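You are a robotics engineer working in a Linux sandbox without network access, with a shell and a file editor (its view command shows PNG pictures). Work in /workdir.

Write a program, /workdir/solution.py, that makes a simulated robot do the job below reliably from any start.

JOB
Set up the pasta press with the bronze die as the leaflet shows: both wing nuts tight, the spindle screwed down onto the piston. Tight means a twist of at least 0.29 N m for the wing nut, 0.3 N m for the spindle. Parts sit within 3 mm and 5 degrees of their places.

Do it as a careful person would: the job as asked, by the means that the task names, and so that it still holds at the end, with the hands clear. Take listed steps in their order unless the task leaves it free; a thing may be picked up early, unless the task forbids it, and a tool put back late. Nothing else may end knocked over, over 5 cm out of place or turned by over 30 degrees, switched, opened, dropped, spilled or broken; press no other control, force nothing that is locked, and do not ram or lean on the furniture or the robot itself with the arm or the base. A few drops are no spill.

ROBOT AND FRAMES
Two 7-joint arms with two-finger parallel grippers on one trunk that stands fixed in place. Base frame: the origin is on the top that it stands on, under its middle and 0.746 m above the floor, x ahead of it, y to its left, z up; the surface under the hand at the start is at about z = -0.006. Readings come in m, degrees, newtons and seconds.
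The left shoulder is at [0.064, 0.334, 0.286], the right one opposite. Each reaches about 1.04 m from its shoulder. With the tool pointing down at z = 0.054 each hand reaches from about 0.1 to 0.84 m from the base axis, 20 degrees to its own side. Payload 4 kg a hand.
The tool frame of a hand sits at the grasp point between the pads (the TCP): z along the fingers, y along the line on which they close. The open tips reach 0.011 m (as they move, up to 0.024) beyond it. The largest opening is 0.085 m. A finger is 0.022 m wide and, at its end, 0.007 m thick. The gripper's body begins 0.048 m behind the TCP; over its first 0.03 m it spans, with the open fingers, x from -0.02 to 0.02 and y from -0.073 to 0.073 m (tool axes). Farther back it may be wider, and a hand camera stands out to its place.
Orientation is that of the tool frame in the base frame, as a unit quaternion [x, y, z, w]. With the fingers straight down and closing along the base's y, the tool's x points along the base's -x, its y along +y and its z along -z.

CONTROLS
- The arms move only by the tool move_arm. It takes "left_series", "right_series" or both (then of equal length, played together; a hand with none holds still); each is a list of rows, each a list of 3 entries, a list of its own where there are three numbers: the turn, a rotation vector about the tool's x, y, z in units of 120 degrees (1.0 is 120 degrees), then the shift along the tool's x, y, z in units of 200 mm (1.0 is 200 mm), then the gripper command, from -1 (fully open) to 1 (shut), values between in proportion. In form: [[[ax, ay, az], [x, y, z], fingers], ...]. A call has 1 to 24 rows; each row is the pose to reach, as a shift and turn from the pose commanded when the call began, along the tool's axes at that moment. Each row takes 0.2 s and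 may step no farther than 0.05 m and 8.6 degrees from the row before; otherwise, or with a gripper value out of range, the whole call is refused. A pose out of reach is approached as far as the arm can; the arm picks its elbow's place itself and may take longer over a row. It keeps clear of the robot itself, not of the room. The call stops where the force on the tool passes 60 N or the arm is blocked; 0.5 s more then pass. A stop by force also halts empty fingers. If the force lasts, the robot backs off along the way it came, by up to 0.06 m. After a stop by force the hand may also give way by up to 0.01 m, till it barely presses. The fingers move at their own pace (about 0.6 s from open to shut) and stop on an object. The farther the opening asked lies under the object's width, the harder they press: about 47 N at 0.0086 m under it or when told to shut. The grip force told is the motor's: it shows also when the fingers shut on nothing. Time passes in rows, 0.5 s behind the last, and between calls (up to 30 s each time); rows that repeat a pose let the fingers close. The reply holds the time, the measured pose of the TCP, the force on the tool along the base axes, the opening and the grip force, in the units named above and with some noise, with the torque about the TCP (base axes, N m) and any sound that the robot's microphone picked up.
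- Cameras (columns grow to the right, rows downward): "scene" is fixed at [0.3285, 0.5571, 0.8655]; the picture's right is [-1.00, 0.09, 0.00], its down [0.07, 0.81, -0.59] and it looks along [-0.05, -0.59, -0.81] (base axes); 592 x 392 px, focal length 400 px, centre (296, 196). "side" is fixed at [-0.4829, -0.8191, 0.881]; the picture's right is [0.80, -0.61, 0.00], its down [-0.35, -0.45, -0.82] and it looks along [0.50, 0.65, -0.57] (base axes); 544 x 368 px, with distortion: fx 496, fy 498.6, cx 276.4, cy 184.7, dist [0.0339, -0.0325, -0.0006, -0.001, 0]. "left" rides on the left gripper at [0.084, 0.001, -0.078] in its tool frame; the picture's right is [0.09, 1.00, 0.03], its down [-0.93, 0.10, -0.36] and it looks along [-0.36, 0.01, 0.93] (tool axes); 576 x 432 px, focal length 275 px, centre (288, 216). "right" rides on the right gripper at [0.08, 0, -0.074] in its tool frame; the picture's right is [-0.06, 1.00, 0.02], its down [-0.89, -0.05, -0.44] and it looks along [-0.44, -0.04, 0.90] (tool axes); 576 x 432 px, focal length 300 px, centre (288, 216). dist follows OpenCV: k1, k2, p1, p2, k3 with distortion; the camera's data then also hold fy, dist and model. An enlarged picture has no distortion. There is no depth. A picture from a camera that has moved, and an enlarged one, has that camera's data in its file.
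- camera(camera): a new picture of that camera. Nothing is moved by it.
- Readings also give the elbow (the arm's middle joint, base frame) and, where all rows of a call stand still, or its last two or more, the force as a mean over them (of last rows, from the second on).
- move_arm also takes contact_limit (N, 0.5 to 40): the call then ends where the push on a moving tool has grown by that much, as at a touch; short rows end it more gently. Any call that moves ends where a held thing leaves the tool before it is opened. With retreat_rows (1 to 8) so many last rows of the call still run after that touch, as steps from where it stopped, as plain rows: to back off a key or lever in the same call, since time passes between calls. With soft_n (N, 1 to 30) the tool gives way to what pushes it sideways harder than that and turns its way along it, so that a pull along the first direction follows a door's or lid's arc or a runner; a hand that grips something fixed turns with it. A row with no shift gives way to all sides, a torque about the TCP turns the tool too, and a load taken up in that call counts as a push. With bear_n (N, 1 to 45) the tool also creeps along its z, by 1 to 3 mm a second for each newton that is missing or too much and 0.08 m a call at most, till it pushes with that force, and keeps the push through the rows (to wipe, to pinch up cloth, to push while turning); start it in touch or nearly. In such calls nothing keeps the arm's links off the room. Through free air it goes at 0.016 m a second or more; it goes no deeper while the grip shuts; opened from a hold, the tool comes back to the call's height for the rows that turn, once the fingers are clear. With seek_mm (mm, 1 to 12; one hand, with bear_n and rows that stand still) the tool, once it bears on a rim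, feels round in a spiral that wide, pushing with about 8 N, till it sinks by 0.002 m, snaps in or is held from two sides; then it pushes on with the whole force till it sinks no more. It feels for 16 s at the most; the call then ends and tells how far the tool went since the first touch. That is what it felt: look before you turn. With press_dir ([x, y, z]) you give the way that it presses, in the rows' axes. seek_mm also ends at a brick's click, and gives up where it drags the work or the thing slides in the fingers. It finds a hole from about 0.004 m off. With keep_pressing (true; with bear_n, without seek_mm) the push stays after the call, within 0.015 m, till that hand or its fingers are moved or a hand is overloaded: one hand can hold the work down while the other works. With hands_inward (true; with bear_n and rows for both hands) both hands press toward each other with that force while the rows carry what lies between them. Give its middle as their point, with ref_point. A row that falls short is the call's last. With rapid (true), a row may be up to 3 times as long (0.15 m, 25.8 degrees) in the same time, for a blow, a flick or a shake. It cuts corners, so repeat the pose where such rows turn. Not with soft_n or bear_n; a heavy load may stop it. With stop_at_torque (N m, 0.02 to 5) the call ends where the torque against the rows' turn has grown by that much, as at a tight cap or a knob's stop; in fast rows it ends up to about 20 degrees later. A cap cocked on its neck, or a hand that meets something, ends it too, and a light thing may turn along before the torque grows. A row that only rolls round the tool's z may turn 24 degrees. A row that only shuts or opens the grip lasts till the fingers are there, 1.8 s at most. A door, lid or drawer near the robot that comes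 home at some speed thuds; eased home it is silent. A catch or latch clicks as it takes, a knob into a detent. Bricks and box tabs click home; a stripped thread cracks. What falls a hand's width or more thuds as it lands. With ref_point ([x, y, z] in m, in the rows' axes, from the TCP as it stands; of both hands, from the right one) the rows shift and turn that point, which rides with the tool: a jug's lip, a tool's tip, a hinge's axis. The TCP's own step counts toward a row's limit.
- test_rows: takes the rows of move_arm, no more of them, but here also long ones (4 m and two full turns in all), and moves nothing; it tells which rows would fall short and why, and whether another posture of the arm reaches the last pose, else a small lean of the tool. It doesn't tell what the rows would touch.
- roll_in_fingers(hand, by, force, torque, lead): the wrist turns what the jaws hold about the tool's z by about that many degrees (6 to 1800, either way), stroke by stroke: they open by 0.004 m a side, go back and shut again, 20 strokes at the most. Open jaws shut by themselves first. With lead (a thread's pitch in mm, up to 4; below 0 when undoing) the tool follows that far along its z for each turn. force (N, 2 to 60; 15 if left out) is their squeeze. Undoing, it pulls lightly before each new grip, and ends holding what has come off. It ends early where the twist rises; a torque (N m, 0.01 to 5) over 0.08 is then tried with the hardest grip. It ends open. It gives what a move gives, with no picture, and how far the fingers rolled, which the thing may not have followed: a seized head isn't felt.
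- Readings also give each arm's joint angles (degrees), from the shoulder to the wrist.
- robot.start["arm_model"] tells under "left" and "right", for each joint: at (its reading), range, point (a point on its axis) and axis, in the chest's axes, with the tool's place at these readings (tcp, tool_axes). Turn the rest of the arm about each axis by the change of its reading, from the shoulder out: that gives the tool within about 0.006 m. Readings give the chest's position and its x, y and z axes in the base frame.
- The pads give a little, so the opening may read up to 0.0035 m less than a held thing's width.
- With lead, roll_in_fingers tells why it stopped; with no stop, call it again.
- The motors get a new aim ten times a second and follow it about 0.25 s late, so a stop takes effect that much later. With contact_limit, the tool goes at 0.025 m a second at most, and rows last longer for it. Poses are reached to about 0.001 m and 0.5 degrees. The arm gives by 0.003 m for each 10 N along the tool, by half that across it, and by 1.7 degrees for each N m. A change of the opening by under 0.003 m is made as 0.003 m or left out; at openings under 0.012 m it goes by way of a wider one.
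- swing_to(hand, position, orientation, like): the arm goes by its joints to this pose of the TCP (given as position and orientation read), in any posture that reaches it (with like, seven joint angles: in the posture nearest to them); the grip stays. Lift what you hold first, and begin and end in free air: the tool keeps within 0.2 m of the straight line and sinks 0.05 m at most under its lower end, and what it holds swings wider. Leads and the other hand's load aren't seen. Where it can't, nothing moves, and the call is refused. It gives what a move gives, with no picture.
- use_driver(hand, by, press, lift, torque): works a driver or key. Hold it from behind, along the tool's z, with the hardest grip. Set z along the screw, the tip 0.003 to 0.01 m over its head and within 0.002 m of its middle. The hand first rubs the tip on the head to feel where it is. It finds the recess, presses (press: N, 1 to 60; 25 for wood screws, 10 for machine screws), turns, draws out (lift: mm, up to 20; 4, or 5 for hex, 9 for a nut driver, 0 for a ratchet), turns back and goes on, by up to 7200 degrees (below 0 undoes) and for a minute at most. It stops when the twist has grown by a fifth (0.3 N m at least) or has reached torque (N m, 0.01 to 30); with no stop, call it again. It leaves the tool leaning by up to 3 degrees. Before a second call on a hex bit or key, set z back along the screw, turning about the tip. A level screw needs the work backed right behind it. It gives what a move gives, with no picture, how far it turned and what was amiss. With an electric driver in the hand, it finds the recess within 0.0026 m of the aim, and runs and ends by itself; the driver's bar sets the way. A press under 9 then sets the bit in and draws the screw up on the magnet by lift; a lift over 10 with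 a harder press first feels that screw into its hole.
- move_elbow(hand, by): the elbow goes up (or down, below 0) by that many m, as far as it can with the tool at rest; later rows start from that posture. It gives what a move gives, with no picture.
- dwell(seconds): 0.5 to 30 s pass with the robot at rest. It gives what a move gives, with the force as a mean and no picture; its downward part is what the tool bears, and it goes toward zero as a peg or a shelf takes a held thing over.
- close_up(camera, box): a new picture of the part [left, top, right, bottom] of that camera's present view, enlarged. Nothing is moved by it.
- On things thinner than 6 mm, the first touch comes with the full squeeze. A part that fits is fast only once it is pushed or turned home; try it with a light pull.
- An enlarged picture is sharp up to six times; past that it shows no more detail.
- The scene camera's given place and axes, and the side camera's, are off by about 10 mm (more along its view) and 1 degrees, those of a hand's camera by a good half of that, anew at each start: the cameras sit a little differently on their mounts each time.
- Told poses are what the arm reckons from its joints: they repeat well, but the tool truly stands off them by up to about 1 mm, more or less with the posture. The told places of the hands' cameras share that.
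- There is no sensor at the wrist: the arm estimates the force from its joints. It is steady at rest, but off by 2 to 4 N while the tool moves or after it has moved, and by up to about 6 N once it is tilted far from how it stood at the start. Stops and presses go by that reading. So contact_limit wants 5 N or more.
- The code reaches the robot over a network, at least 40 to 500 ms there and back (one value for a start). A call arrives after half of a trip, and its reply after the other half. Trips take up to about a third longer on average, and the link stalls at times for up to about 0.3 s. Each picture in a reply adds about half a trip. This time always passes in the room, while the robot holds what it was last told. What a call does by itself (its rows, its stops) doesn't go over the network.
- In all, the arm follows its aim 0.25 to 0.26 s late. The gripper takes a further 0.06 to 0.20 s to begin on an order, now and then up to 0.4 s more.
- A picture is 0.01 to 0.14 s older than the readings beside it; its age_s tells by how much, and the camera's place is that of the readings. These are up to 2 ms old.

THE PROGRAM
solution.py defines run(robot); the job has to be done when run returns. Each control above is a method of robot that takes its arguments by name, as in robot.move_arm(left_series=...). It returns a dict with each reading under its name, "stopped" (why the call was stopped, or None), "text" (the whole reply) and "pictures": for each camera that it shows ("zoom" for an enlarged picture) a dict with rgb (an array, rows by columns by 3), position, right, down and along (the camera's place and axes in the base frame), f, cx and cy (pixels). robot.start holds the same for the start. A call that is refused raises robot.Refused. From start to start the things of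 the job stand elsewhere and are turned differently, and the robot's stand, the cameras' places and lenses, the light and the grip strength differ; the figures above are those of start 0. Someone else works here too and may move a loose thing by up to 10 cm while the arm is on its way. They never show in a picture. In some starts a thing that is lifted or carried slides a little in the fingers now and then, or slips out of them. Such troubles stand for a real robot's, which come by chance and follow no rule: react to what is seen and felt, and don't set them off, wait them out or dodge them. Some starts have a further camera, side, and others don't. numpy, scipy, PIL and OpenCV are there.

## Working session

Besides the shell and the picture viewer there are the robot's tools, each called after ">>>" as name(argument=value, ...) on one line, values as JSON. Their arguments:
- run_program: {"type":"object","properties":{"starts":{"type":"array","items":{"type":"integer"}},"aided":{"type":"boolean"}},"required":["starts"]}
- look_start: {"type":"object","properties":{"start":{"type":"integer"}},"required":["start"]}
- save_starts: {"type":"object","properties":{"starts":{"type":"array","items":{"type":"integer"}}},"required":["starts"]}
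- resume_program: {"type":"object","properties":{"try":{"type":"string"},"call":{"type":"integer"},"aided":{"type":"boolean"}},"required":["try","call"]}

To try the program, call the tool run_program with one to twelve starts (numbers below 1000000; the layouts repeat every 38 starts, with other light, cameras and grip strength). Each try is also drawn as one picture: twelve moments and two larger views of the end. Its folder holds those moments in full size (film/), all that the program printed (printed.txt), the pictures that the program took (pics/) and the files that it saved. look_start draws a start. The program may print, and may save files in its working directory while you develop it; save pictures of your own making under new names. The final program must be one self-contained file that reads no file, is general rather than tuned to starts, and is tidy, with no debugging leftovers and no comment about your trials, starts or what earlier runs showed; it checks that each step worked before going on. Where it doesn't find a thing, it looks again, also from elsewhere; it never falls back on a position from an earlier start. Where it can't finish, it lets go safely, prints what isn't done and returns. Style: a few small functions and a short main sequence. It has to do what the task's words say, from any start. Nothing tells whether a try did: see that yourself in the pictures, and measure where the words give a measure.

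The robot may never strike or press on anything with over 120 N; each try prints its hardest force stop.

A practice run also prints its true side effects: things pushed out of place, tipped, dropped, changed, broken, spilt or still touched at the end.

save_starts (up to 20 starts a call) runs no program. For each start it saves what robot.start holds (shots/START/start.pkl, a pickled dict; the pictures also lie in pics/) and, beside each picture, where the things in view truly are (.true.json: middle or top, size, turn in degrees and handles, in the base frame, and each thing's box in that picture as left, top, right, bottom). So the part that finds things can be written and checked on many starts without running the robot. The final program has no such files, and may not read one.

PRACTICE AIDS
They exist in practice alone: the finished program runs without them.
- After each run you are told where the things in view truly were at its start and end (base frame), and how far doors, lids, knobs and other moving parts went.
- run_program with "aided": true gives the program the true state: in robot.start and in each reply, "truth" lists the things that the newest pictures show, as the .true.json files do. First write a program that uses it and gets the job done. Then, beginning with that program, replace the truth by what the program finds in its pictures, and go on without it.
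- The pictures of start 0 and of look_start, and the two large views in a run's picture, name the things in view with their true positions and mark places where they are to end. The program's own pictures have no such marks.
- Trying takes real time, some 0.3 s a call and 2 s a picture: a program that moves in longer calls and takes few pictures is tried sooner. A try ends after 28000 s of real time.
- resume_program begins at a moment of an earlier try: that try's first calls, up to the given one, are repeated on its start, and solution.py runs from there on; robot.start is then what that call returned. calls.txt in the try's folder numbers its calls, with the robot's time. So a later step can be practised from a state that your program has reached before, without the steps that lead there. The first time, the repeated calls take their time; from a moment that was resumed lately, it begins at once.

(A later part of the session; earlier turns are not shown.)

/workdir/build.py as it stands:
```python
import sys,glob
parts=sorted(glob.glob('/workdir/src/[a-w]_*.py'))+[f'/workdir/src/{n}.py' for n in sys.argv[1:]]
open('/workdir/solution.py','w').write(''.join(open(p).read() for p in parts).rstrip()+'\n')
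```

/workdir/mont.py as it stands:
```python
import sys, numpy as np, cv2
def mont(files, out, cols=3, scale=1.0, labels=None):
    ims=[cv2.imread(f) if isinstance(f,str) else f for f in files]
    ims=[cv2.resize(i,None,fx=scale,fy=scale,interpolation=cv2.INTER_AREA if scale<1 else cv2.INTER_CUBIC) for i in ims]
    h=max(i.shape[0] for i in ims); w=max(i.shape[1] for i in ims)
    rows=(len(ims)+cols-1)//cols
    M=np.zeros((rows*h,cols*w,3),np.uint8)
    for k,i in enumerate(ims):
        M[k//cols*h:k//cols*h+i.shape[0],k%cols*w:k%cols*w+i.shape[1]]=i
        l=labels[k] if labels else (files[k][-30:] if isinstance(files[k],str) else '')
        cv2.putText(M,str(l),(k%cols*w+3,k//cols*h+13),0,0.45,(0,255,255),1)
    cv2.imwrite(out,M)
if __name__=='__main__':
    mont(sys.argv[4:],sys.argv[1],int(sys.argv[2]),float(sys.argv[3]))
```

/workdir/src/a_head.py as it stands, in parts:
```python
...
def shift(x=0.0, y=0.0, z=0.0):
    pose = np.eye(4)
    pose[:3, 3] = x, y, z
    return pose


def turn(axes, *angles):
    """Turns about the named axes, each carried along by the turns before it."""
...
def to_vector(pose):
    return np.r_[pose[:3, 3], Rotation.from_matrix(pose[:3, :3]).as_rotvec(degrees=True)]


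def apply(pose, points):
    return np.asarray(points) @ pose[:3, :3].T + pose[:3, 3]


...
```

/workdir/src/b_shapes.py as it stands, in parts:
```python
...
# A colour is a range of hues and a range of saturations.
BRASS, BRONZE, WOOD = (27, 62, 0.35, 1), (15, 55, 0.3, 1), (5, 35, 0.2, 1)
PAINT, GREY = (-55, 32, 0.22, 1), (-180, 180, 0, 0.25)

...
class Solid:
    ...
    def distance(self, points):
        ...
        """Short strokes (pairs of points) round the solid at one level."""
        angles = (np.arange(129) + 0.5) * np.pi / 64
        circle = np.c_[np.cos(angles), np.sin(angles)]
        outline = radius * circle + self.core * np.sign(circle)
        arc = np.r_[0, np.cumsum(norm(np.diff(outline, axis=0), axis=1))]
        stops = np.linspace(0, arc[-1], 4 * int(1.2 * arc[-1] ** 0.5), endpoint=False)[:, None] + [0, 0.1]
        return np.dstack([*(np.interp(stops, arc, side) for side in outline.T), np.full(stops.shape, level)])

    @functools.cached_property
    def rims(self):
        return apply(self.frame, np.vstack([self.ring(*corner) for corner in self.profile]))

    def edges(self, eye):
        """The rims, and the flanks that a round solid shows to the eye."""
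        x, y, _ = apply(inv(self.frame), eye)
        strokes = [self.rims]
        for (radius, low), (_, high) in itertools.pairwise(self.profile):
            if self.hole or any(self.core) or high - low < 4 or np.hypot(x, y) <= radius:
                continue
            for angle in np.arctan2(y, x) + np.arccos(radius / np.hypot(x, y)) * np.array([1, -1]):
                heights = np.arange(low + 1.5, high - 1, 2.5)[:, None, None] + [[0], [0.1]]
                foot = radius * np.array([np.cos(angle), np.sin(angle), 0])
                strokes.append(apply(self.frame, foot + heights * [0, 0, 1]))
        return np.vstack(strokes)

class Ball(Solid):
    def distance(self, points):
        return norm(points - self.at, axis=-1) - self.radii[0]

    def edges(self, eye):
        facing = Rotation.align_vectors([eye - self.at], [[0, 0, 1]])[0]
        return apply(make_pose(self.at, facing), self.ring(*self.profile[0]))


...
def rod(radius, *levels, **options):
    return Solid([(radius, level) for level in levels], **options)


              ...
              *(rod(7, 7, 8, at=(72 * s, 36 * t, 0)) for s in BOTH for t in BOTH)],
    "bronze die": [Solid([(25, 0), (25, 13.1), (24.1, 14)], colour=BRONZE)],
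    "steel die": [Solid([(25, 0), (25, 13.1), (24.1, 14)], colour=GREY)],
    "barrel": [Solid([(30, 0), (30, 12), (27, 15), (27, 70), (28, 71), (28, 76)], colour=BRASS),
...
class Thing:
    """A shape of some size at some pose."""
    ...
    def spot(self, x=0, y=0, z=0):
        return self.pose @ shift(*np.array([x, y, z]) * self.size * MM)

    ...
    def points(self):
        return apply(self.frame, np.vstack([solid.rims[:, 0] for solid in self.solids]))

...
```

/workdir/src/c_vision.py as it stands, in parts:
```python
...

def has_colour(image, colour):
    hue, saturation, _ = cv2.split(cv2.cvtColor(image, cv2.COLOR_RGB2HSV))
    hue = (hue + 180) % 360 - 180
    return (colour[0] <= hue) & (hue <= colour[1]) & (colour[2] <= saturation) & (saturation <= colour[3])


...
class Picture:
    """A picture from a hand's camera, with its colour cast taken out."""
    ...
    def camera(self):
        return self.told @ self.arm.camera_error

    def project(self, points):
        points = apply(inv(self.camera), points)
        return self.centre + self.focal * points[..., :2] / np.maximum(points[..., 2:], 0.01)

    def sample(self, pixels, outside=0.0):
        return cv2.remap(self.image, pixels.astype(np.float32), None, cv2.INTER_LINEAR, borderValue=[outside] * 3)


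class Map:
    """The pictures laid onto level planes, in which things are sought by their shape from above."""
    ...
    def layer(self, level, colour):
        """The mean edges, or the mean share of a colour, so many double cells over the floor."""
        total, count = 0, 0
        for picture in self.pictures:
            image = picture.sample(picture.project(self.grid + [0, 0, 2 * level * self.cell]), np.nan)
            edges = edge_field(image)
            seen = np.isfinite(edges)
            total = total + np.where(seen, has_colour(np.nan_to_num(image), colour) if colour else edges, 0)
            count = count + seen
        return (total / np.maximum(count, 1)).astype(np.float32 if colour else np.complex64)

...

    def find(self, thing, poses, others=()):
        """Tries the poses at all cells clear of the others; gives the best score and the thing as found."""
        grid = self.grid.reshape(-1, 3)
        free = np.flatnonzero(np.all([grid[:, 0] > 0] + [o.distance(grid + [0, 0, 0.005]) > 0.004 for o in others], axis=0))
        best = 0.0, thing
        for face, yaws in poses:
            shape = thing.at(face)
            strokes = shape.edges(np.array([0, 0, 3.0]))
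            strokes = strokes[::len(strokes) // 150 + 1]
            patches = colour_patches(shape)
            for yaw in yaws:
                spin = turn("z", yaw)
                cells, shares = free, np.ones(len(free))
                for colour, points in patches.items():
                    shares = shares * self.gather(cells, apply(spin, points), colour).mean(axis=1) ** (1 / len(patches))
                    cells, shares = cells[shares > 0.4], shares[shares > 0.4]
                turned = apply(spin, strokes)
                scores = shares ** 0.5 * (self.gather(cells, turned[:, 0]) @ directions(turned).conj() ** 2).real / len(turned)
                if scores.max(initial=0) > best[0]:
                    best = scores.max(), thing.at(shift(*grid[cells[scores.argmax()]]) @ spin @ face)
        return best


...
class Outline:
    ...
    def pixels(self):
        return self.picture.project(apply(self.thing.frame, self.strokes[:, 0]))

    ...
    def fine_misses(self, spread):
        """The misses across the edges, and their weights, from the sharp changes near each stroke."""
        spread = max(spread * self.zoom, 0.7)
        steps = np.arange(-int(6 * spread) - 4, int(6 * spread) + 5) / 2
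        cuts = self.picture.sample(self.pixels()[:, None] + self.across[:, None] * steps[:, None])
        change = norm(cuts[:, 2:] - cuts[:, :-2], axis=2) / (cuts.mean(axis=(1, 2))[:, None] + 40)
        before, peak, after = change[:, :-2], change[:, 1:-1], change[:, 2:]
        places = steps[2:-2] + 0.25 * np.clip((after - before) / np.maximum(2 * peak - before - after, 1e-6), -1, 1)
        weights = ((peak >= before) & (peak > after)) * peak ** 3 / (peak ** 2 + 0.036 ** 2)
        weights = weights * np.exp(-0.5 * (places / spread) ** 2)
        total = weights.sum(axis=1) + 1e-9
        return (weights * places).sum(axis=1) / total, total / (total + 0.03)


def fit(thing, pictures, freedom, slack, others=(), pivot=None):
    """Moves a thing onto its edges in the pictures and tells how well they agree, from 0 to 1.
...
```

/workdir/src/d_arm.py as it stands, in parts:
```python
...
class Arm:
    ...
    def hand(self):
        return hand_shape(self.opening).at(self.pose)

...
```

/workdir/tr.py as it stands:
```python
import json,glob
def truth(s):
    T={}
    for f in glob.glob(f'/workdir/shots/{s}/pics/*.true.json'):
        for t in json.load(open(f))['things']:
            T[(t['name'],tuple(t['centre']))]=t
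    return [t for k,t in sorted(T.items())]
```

```bash
cd /workdir; cat > off.py <<'E'
"""offline helpers: load a run's log.pkl as Pictures"""
import glob, pickle, types, time, sys
exec(''.join(open(p).read() for p in sorted(glob.glob('/workdir/src/[a-w]_*.py'))))
from tr import truth
from mont import mont
np.set_printoptions(suppress=True,precision=4,linewidth=200)
def load(run):
    D=pickle.load(open(f'/workdir/runs/{run}/log.pkl','rb'))
    robot=types.SimpleNamespace(start=D['start'])
    arms={s:Arm(robot,s) for s in('left','right')}; P=[]
    for d in D['pics']:
        a=arms[d['side']]; a.reply=d['reply']; d['rgb']=cv2.imdecode(d['jpg'],1); a.camera_error=d['err']
        P.append(Picture(d,a))
    return arms,P
def draw(pic,things,k=1,others=()):
    im=cv2.resize((255*np.clip(pic.image[...,::-1]/255.,0,1)**.7).astype(np.uint8),None,fx=k,fy=k,interpolation=cv2.INTER_CUBIC)
    for t in things:
        for u,v in (pic.project(t.edges(pic.camera[:3,3],[pic.hand,*others] if t.name!='hand' else [])[:,0])+.5)*k:
            if 0<=u<im.shape[1] and 0<=v<im.shape[0]: im[int(v),int(u)]=(0,255,0)
    return im
E
cat > t2.py <<'E'
from off import *
out={}
for s in [1,2,3,6,8,10,11,12,14,15,17,19]:
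    arms,P=load(f'007_start{s}'); T={t['name']:t for t in truth(s)}
    sc,stand=Map(P[:3],[.3,0,-.005],(.25,.4),.003).find(Thing('stand',size=.98),[(shift(),range(0,180,5))])
    o=[s,round(sc,2)]; V=[]
    for side,a in arms.items():
        q=fit(stand,[p for p in P if p.arm is a],[.02,.02,.01,0,0,5,.03,.005,.005,.005,.6,.6,.6],.016)
        v=to_vector(stand.pose); V.append(v)
        o+=['|',round(q,2),'dz',round((v[2]-T['yoke']['foot_top_z'][0])*1e3,1),'ds',round(stand.size-T['parts block']['size'][0]/.19,3),(to_vector(a.camera_error)[:3]*1e3).round()]
    print(*o,((V[1]-V[0])*1e3)[:2].round(1),v[[0,1,5]].round(2))
    out[s]=stand.pose,stand.size,{k:a.camera_error for k,a in arms.items()}
pickle.dump(out,open('cal.pkl','wb'))
E
python3 t2.py
```

```text
1 0.35 | 0.74 dz -0.5 ds -0.004 [ 4.  4. -2.] | 0.77 dz 1.2 ds -0.002 [ 2. -5.  1.] [ 0.7 -0.6] [ 0.28 -0.07 83.91]
2 0.32 | 0.69 dz -0.7 ds -0.001 [ 6.  5. 11.] | 0.7 dz -0.7 ds -0.005 [1. 4. 2.] [-0.7  0.8] [ 0.3   0.02 93.5 ]
3 0.39 | 0.75 dz 0.4 ds 0.001 [-3. -5. -6.] | 0.74 dz 0.6 ds 0.001 [-1. -8. -3.] [-0.1  0.4] [ 0.23  0.07 87.6 ]
6 0.36 | 0.52 dz 1.6 ds -0.02 [1. 5. 3.] | 0.78 dz -0.3 ds -0.003 [ 4. -6.  6.] [0.3 0.8] [ 0.24  0.08 92.92]
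8 0.32 | 0.43 dz -0.9 ds -0.031 [ 6. -0.  6.] | 0.74 dz 0.2 ds -0.002 [-1. -3. -1.] [-0.7  1.3] [ 0.23  0.02 92.04]
10 0.4 | 0.77 dz -0.1 ds 0.002 [3. 2. 7.] | 0.76 dz 0.0 ds -0.001 [ 4. -2. -4.] [ 0.1 -0.6] [ 0.28  0.09 88.82]
11 0.46 | 0.71 dz -0.4 ds 0.001 [ 4.  1. -7.] | 0.75 dz -0.3 ds 0.001 [ 3. -4. -5.] [-0.4  0.8] [ 0.32  0.06 89.11]
12 0.33 | 0.77 dz 0.1 ds -0.003 [1. 3. 4.] | 0.77 dz -0.4 ds -0.002 [-0.  0.  7.] [-0.4 -0.3] [ 0.29 -0.2  90.94]
14 0.53 | 0.73 dz -1.1 ds -0.003 [ 1. -3.  0.] | 0.73 dz 0.6 ds -0.002 [-4.  1. -1.] [-0.1 -0.2] [ 0.24  0.02 94.88]
15 0.4 | 0.78 dz -0.3 ds -0.003 [-1.  4.  8.] | 0.78 dz 0.3 ds -0.003 [ 4. -0. 12.] [-0.9  0.4] [ 0.3  -0.06 87.29]
17 0.35 | 0.73 dz -1.2 ds 0.001 [-0.  5.  4.] | 0.73 dz -0.4 ds -0.001 [ 0. -1.  6.] [-0.5  0.7] [ 0.3  -0.09 90.96]
19 0.4 | 0.71 dz -3.6 ds 0.005 [-4. -1. 15.] | 0.71 dz 0.3 ds -0.003 [-3. -3.  0.] [-1.3  0.2] [ 0.28  0.09 93.14]
```

```bash
cd /workdir
python3 - <<'E'
s=open('t2.py').read()
s=s.replace("        q=fit(stand,[p for p in P if p.arm is a],[.02,.02,.01,0,0,5,.03,.005,.005,.005,.6,.6,.6],.016)","        for sl in (.018,.008,.004): q=fit(stand,[p for p in P if p.arm is a],[.02,.02,.01,0,0,5,.03,.005,.005,.005,.6,.6,.6],sl); o.append(round(q,2))")
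s=s.replace("o+=['|',round(q,2),","o+=[")
open('t2.py','w').write(s)
E
python3 t2.py
cat > t3.py <<'E'
from off import *
cal=pickle.load(open('cal.pkl','rb'))
N={'block':'parts block','barrel':'loaded barrel','steel die':'steel ribbon die'}
ims=[]
for s,(pose,size,err) in cal.items():
    arms,P=load(f'007_start{s}'); T={t['name']:t for t in truth(s)}
    for k in arms: arms[k].camera_error=err[k]
    stand=Thing('stand',pose,size); t0=time.time()
    M=Map(P[:3]+P[10:13],[.33,0,pose[2,3]],(.42,.68),.002); found=[stand]; o=[s]
    for n,poses in [('block',[(shift(),range(0,180,3))]),('barrel',[(shift(),[0])]),('yoke',[(shift(),range(0,180,4))]),('bronze die',[(shift(),[0])]),
                    ('spindle',[(shift(),range(0,180,5)),(shift(z=.0072)@turn('x',85.5)@shift(z=-.06),range(0,360,5))]),('steel die',[(shift(),[0])]),('piston',[(shift(),[0])])]:
        sc,th=M.find(Thing(n,size=size),poses,found); found.append(th)
        sc2,_=M.find(th,poses,found+[Thing('x',shift(*th.spot(z=60 if n=='spindle' else 0)[:2,3],-.05),solids=[rod(40,0,100)])])
        e=norm(th.spot(z=45 if n=='spindle' else 0)[:2,3]-T[N.get(n,n)]['centre'][:2])
        o.append(f'{n[:3]} {sc:.2f}/{sc2:.2f} {e*1e3:.0f}')
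    print(*o,round(time.time()-t0),sep=' | ')
E
python3 t3.py
```

```text
1 0.35 0.74 0.74 0.74 dz -0.5 ds -0.004 [ 4.  4. -2.] 0.77 0.77 0.77 dz 1.2 ds -0.002 [ 2. -5.  1.] [ 0.7 -0.6] [ 0.28 -0.07 83.91]
2 0.32 0.69 0.69 0.69 dz -0.7 ds -0.001 [ 6.  5. 11.] 0.7 0.7 0.7 dz -0.7 ds -0.005 [1. 4. 2.] [-0.7  0.8] [ 0.3   0.02 93.5 ]
3 0.39 0.75 0.75 0.75 dz 0.4 ds 0.001 [-3. -5. -6.] 0.74 0.74 0.74 dz 0.6 ds 0.001 [-1. -8. -3.] [-0.   0.4] [ 0.23  0.07 87.6 ]
6 0.36 0.44 0.77 0.77 dz 0.1 ds -0.002 [-1. -0.  6.] 0.78 0.78 0.78 dz -0.3 ds -0.003 [ 4. -6.  6.] [0.1 0.2] [ 0.24  0.08 92.92]
8 0.32 0.44 0.75 0.75 dz -0.3 ds -0.003 [4. 1. 8.] 0.74 0.74 0.74 dz 0.2 ds -0.002 [-1. -3. -1.] [0.5 0.3] [ 0.23  0.02 92.04]
10 0.4 0.77 0.77 0.77 dz -0.1 ds 0.002 [3. 2. 7.] 0.76 0.76 0.76 dz 0.0 ds -0.001 [ 4. -2. -4.] [ 0.1 -0.5] [ 0.28  0.09 88.82]
11 0.46 0.71 0.71 0.71 dz -0.4 ds 0.001 [ 4.  1. -7.] 0.75 0.75 0.75 dz -0.3 ds 0.001 [ 3. -4. -5.] [-0.4  0.8] [ 0.32  0.06 89.11]
12 0.33 0.77 0.77 0.77 dz 0.1 ds -0.003 [1. 3. 4.] 0.77 0.77 0.77 dz -0.4 ds -0.002 [-0.  0.  7.] [-0.4 -0.3] [ 0.29 -0.2  90.94]
14 0.53 0.73 0.73 0.73 dz -1.1 ds -0.003 [ 1. -3.  0.] 0.73 0.73 0.73 dz 0.6 ds -0.002 [-4.  1. -1.] [-0.  -0.2] [ 0.24  0.02 94.88]
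15 0.4 0.78 0.78 0.78 dz -0.3 ds -0.003 [-1.  4.  8.] 0.78 0.78 0.78 dz 0.3 ds -0.003 [ 4. -0. 12.] [-0.9  0.4] [ 0.3  -0.06 87.29]
17 0.35 0.73 0.73 0.73 dz -1.2 ds 0.001 [-0.  5.  4.] 0.73 0.73 0.73 dz -0.4 ds -0.001 [ 0. -1.  6.] [-0.5  0.7] [ 0.3  -0.09 90.96]
19 0.4 0.71 0.71 0.71 dz -13.2 ds 0.002 [-4. -6. 25.] 0.71 0.71 0.71 dz 0.6 ds -0.003 [-3. -3.  0.] [-1.5  0.7] [ 0.28  0.09 93.12]
1 | blo 0.72/0.25 2 | bar 0.58/0.15 4 | yok 0.55/0.13 1 | bro 0.89/0.43 3 | spi 0.40/0.12 1 | ste 0.84/0.61 238 | pis 0.28/0.25 235 | 11
2 | blo 0.63/0.36 1 | bar 0.73/0.21 1 | yok 0.49/0.17 1 | bro 0.94/0.37 0 | spi 0.37/0.29 1 | ste 0.73/0.72 1 | pis 0.46/0.30 1 | 11
3 | blo 0.85/0.58 1 | bar 0.69/0.23 1 | yok 0.35/0.27 2 | bro 0.90/0.28 2 | spi 0.27/0.26 1 | ste 0.60/0.58 1 | pis 0.45/0.26 3 | 11
6 | blo 0.74/0.72 1 | bar 0.66/0.34 1 | yok 0.74/0.18 1 | bro 0.97/0.52 1 | spi 0.62/0.20 2 | ste 0.81/0.74 154 | pis 0.31/0.29 973 | 12
8 | blo 0.85/0.43 0 | bar 0.62/0.22 2 | yok 0.62/0.18 1 | bro 0.97/0.44 1 | spi 0.29/0.29 759 | ste 0.82/0.79 1 | pis 0.64/0.33 1 | 12
10 | blo 0.77/0.74 1 | bar 0.78/0.27 2 | yok 0.67/0.24 1 | bro 0.93/0.46 1 | spi 0.38/0.32 2 | ste 0.56/0.51 151 | pis 0.32/0.31 678 | 13
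11 | blo 0.74/0.69 594 | bar 0.73/0.15 1 | yok 0.54/0.16 1 | bro 0.95/0.39 1 | spi 0.35/0.18 3 | ste 0.63/0.48 2 | pis 0.32/0.27 797 | 12
12 | blo 0.88/0.26 1 | bar 0.65/0.13 1 | yok 0.65/0.16 1 | bro 0.67/0.43 1 | spi 0.19/0.13 4 | ste 0.83/0.50 257 | pis 0.30/0.27 257 | 12
14 | blo 0.78/0.36 1 | bar 0.79/0.17 1 | yok 0.70/0.15 1 | bro 0.89/0.50 2 | spi 0.31/0.20 1 | ste 0.74/0.71 205 | pis 0.38/0.24 204 | 12
15 | blo 0.70/0.27 1 | bar 0.58/0.13 2 | yok 0.66/0.17 1 | bro 0.88/0.44 1 | spi 0.40/0.13 2 | ste 0.59/0.53 1 | pis 0.47/0.24 2 | 12
17 | blo 0.61/0.29 1 | bar 0.64/0.14 0 | yok 0.75/0.15 1 | bro 0.44/0.35 739 | spi 0.23/0.20 4 | ste 0.66/0.61 107 | pis 0.36/0.28 108 | 12
19 | blo 0.64/0.32 16 | bar 0.94/0.51 3 | yok 0.25/0.19 4 | bro 0.98/0.20 2 | spi 0.28/0.24 9 | ste 0.90/0.76 72 | pis 0.50/0.27 73 | 11
```

```bash
cd /workdir; cat > t4.py <<'E'
from off import *
arms,P=load('007_start19')
D=pickle.load(open('runs/007_start19/log.pkl','rb'))
print(D['start']['left_joint angles'],D['start']['right_joint angles'])
for d in D['pics'][:13]: print(d['side'],d['reply'][d['side']+'_position'],d['reply'][d['side']+'_joint angles'],str(d['reply']['stopped'])[:150])
for s in list(range(20))+list(range(38,58)):
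    st=pickle.load(open(f'shots/{s}/start.pkl','rb'))
    if abs(st['left_joint angles'][2])>30 or st['left_joint angles'][6]<100 or st['right_joint angles'][6]<90 or st['right_joint angles'][5]<0: print(s,np.round(st['left_joint angles']),np.round(st['right_joint angles']))
ims=[draw(P[i],[]) for i in (0,1,2,10,11,12)]
arms,P=load('007_start17'); ims+=[draw(P[i],[]) for i in (0,1,2,10,11,12)]
mont(ims,'v/a.png',6,.52)
E
python3 t4.py
```

```text
[83.9, -24.3, 53.8, 98.5, 19.5, 96.1, 149.5] [47.4, 24.6, -1.8, 80.3, 0.7, 75.1, 130.7]
left [0.3028, 0.3459, 0.385] [119.4, -52.3, 44.9, 99.3, 33.3, 117.2, 175.7] None
left [0.3022, 0.345, 0.3838] [119.5, -52.7, 44.3, 99.7, 33.5, 117.1, 176.1] None
left [0.3011, 0.343, 0.3826] [120.5, -53.1, 43.8, 100.0, 33.5, 117.4, 175.9] None
left [0.3011, 0.3412, 0.3801] [121.3, -53.9, 43.0, 100.7, 33.8, 117.4, 175.3] None
left [0.2996, 0.3383, 0.378] [121.8, -54.0, 42.9, 101.3, 33.7, 117.1, 175.5] None
left [0.2999, 0.3368, 0.3754] [122.6, -55.1, 42.1, 101.8, 34.0, 117.3, 175.6] None
left [0.3004, 0.3336, 0.3737] [123.3, -55.2, 42.3, 102.0, 34.1, 117.0, 175.8] None
left [0.3012, 0.3319, 0.3721] [124.9, -55.8, 42.0, 102.3, 34.6, 117.7, 175.4] None
left [0.3026, 0.3268, 0.3683] [125.7, -56.1, 41.9, 103.0, 35.0, 117.0, 175.9] None
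left [0.2838, 0.1388, 0.2315] [161.8, -56.7, 64.5, 119.2, 48.9, 93.0, 170.3] None
right [0.2946, -0.3858, 0.3783] [2.3, 7.5, 27.2, 91.3, -7.7, 106.7, 170.2] None
right [0.3283, -0.0815, 0.3717] [39.6, 12.8, 2.9, 80.8, -6.7, 94.5, 143.0] None
right [0.1879, -0.0828, 0.3801] [41.5, 6.4, -2.2, 91.5, -17.1, 100.2, 135.9] None
1 [ 35.  42.  -0.  39.   0.  99. 145.] [ -25.   22.   23.   80.   -9.   80. -132.]
2 [ -6.  18. -43.  82.  12.  85. 144.] [ -6.  16. -41.  81.  10.  86. 146.]
3 [  13.   16.   45.   81.  -11.   88. -148.] [ 36.  28.  -4.  59.   2.  93. 140.]
4 [-45.  28. -93.  89.  28.  92. 132.] [ 18.   9. -22.  81.   3.  91. 140.]
5 [122. -26.  77.  94.  26.  92. 135.] [-21.  23. -65.  82.  20.  88. 136.]
6 [-46.  39. -92.  88.  39.  93. 136.] [  0.  21. -41.  80.  14.  83. 139.]
7 [120. -24.  79.  95.  24.  89. 138.] [ 32.  15. -12.  87.   3.  78. 136.]
10 [ -3.  13. -31.  89.   7.  80. 152.] [ -4.  18. -41.  79.  12.  87. 144.]
11 [121. -36.  69. 102.  34.  92. 125.] [ 39.  12.  -0.  76.   0.  92. 140.]
12 [ 46.  38.  -2.  53.   1.  89. 133.] [   5.   18.   43.   87.  -12.   80. -142.]
14 [115. -22.  77.  94.  22.  91. 142.] [ 36.  11.  -3.  75.   0.  94. 141.]
17 [  2.  19. -34.  86.  11.  79. 144.] [-37.  32. -78.  80.  31.  93. 142.]
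19 [ 84. -24.  54.  98.  20.  96. 150.] [ 47.  25.  -2.  80.   1.  75. 131.]
38 [ 22.  11. -20.  83.   4.  86. 138.] [  48.   21.   83.   92.  -21.   86. -144.]
39 [ 46.  40.  -0.  29.   0. 111. 134.] [   3.    8.   36.   97.   -5.   77. -146.]
40 [-10.  12. -38.  91.   8.  79. 152.] [ -8.  16. -40.  87.  10.  81. 147.]
41 [  -7.    6.   26.   89.   -3.   86. -147.] [ 46.  21.   0.  79.  -0.  80. 134.]
42 [134. -33.  92.  83.  33.  95. 142.] [ 13.   7. -24.  83.   3.  91. 143.]
43 [-29.  20. -68.  87.  19.  86. 140.] [ 12.   7. -26.  82.   3.  92. 143.]
44 [126. -40.  79.  90.  40.  97. 135.] [  6.  22. -35.  81.  13.  81. 139.]
47 [ -0.  18. -35.  88.  10.  78. 145.] [-30.  30. -67.  82.  28.  86. 144.]
48 [-28.  19. -66.  89.  17.  83. 142.] [ -7.  16. -40.  87.  11.  80. 146.]
49 [-47.  42. -95.  90.  42.  94. 133.] [ 18.   8. -21.  83.   3.  89. 141.]
50 [ 41.  34.  -2.  43.   1. 103. 137.] [   6.    9.   37.   92.   -6.   80. -149.]
51 [ -1.  18. -36.  81.  10.  85. 145.] [ 26.   1.  -4.  92.   0.  88. 150.]
52 [ 97. -16.  70.  93.  15.  93. 153.] [ 34.  14. -10.  83.   2.  83. 136.]
57 [  10.   26.   49.   82.  -19.   81. -141.] [ 52.  25.   3.  65.  -1.  91. 131.]
```

View /workdir/v/a.png

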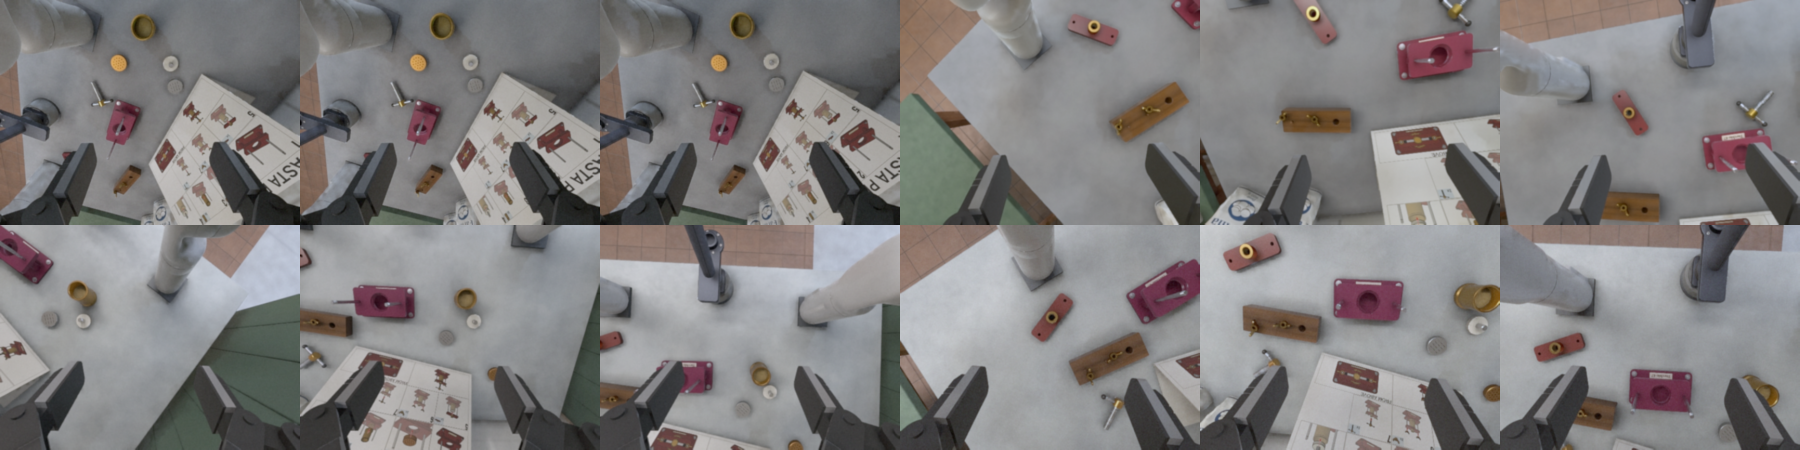

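```bash
cd /workdir
python3 - <<'E'
s=open('src/c_vision.py').read()
s=s.replace('''    def sample(self, pixels, outside=0.0):
        return cv2.remap(self.image, pixels.astype(np.float32), None, cv2.INTER_LINEAR, borderValue=[outside] * 3)
''','''    @functools.cached_property
    def scenery(self):
        """The image with the fingers blanked out."""
        image = self.image.copy()
        for solid in self.hand.solids[-8:]:
            corners = self.project(apply(self.hand.frame, solid.rims[:, 0]))
            cv2.fillConvexPoly(image, cv2.convexHull(corners.astype(np.int32)), [np.nan] * 3)
        return image
''')
s=s.replace('''def has_colour(''','''def sample(image, pixels, outside=0.0):
    return cv2.remap(image, pixels.astype(np.float32), None, cv2.INTER_LINEAR, borderValue=[outside] * 3)


def has_colour(''')
s=s.replace("picture.sample(picture.project(self.grid","sample(picture.scenery, picture.project(self.grid")
s=s.replace("self.picture.sample(self.pixels()","sample(self.picture.image, self.pixels()")
s=s.replace('''        free = np.flatnonzero(np.all([grid[:, 0] > 0] + [o.distance(grid + [0, 0, 0.005]) > 0.004 for o in others], axis=0))
''','''        free = self.free_cells(others)
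''')
s=s.replace('''    def find(self''','''    def free_cells(self, others):
        """The cells on the grey table top, ahead of the robot, that none of the others covers."""
        free = ((cv2.blur(self.layer(0, GREY), [round(0.25 / self.cell)] * 2) > 0.4) & (self.grid[..., 0] > 0)).astype(np.uint8)
        for other in others:
            corners = (other.points() - self.grid[0, 0])[:, :2] / self.cell
            cv2.fillConvexPoly(free, cv2.convexHull(corners.astype(np.int32)), 0)
        return np.flatnonzero(free)

    def find(self''')
open('src/c_vision.py','w').write(s)
s=open('src/b_shapes.py').read()
s=s.replace("(27, 62, 0.35, 1), (15, 55, 0.3, 1)","(27, 65, 0.25, 1), (15, 62, 0.25, 1)").replace("(-55, 32, 0.22, 1), (-180, 180, 0, 0.25)","(-55, 32, 0.17, 1), (-180, 180, 0, 0.2)")
open('src/b_shapes.py','w').write(s)
s=open('off.py').read()
s=s.replace("        P.append(Picture(d,a))","        if abs(d['f']-a.focal)<1: px=d['rgb'].reshape(-1,3)+1.; a.cast=np.median(px/px.mean(1,keepdims=True),0)\n        P.append(Picture(d,a))")
open('off.py','w').write(s)
E
cat > t5.py <<'E'
from off import *
cal=pickle.load(open('cal.pkl','rb')); ims=[]
for s in (12,1,17,10):
    pose,size,err=cal[s]
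    arms,P=load(f'007_start{s}')
    for k in arms: arms[k].camera_error=err[k]
    M=Map(P[:3]+P[10:13],[.3,0,pose[2,3]],(.5,.9),.002)
    im=np.nan_to_num(np.nanmedian([sample(p.scenery,p.project(M.grid),np.nan) for p in M.pictures],0))
    im=(255*np.clip(im/255,0,1)**.7).astype(np.uint8)[...,::-1].copy()
    im[::50,::5]=(0,255,255); im[::5,::50]=(0,255,255); im[450,::2]=(0,0,255); im[::2,100]=(0,0,255)
    ims.append(im.transpose(1,0,2)[::-1,::-1].copy())
mont(ims,'v/a.png',2,.9,[12,1,17,10])
E
python3 t5.py 2>/dev/null
```

```text
(no output)
```

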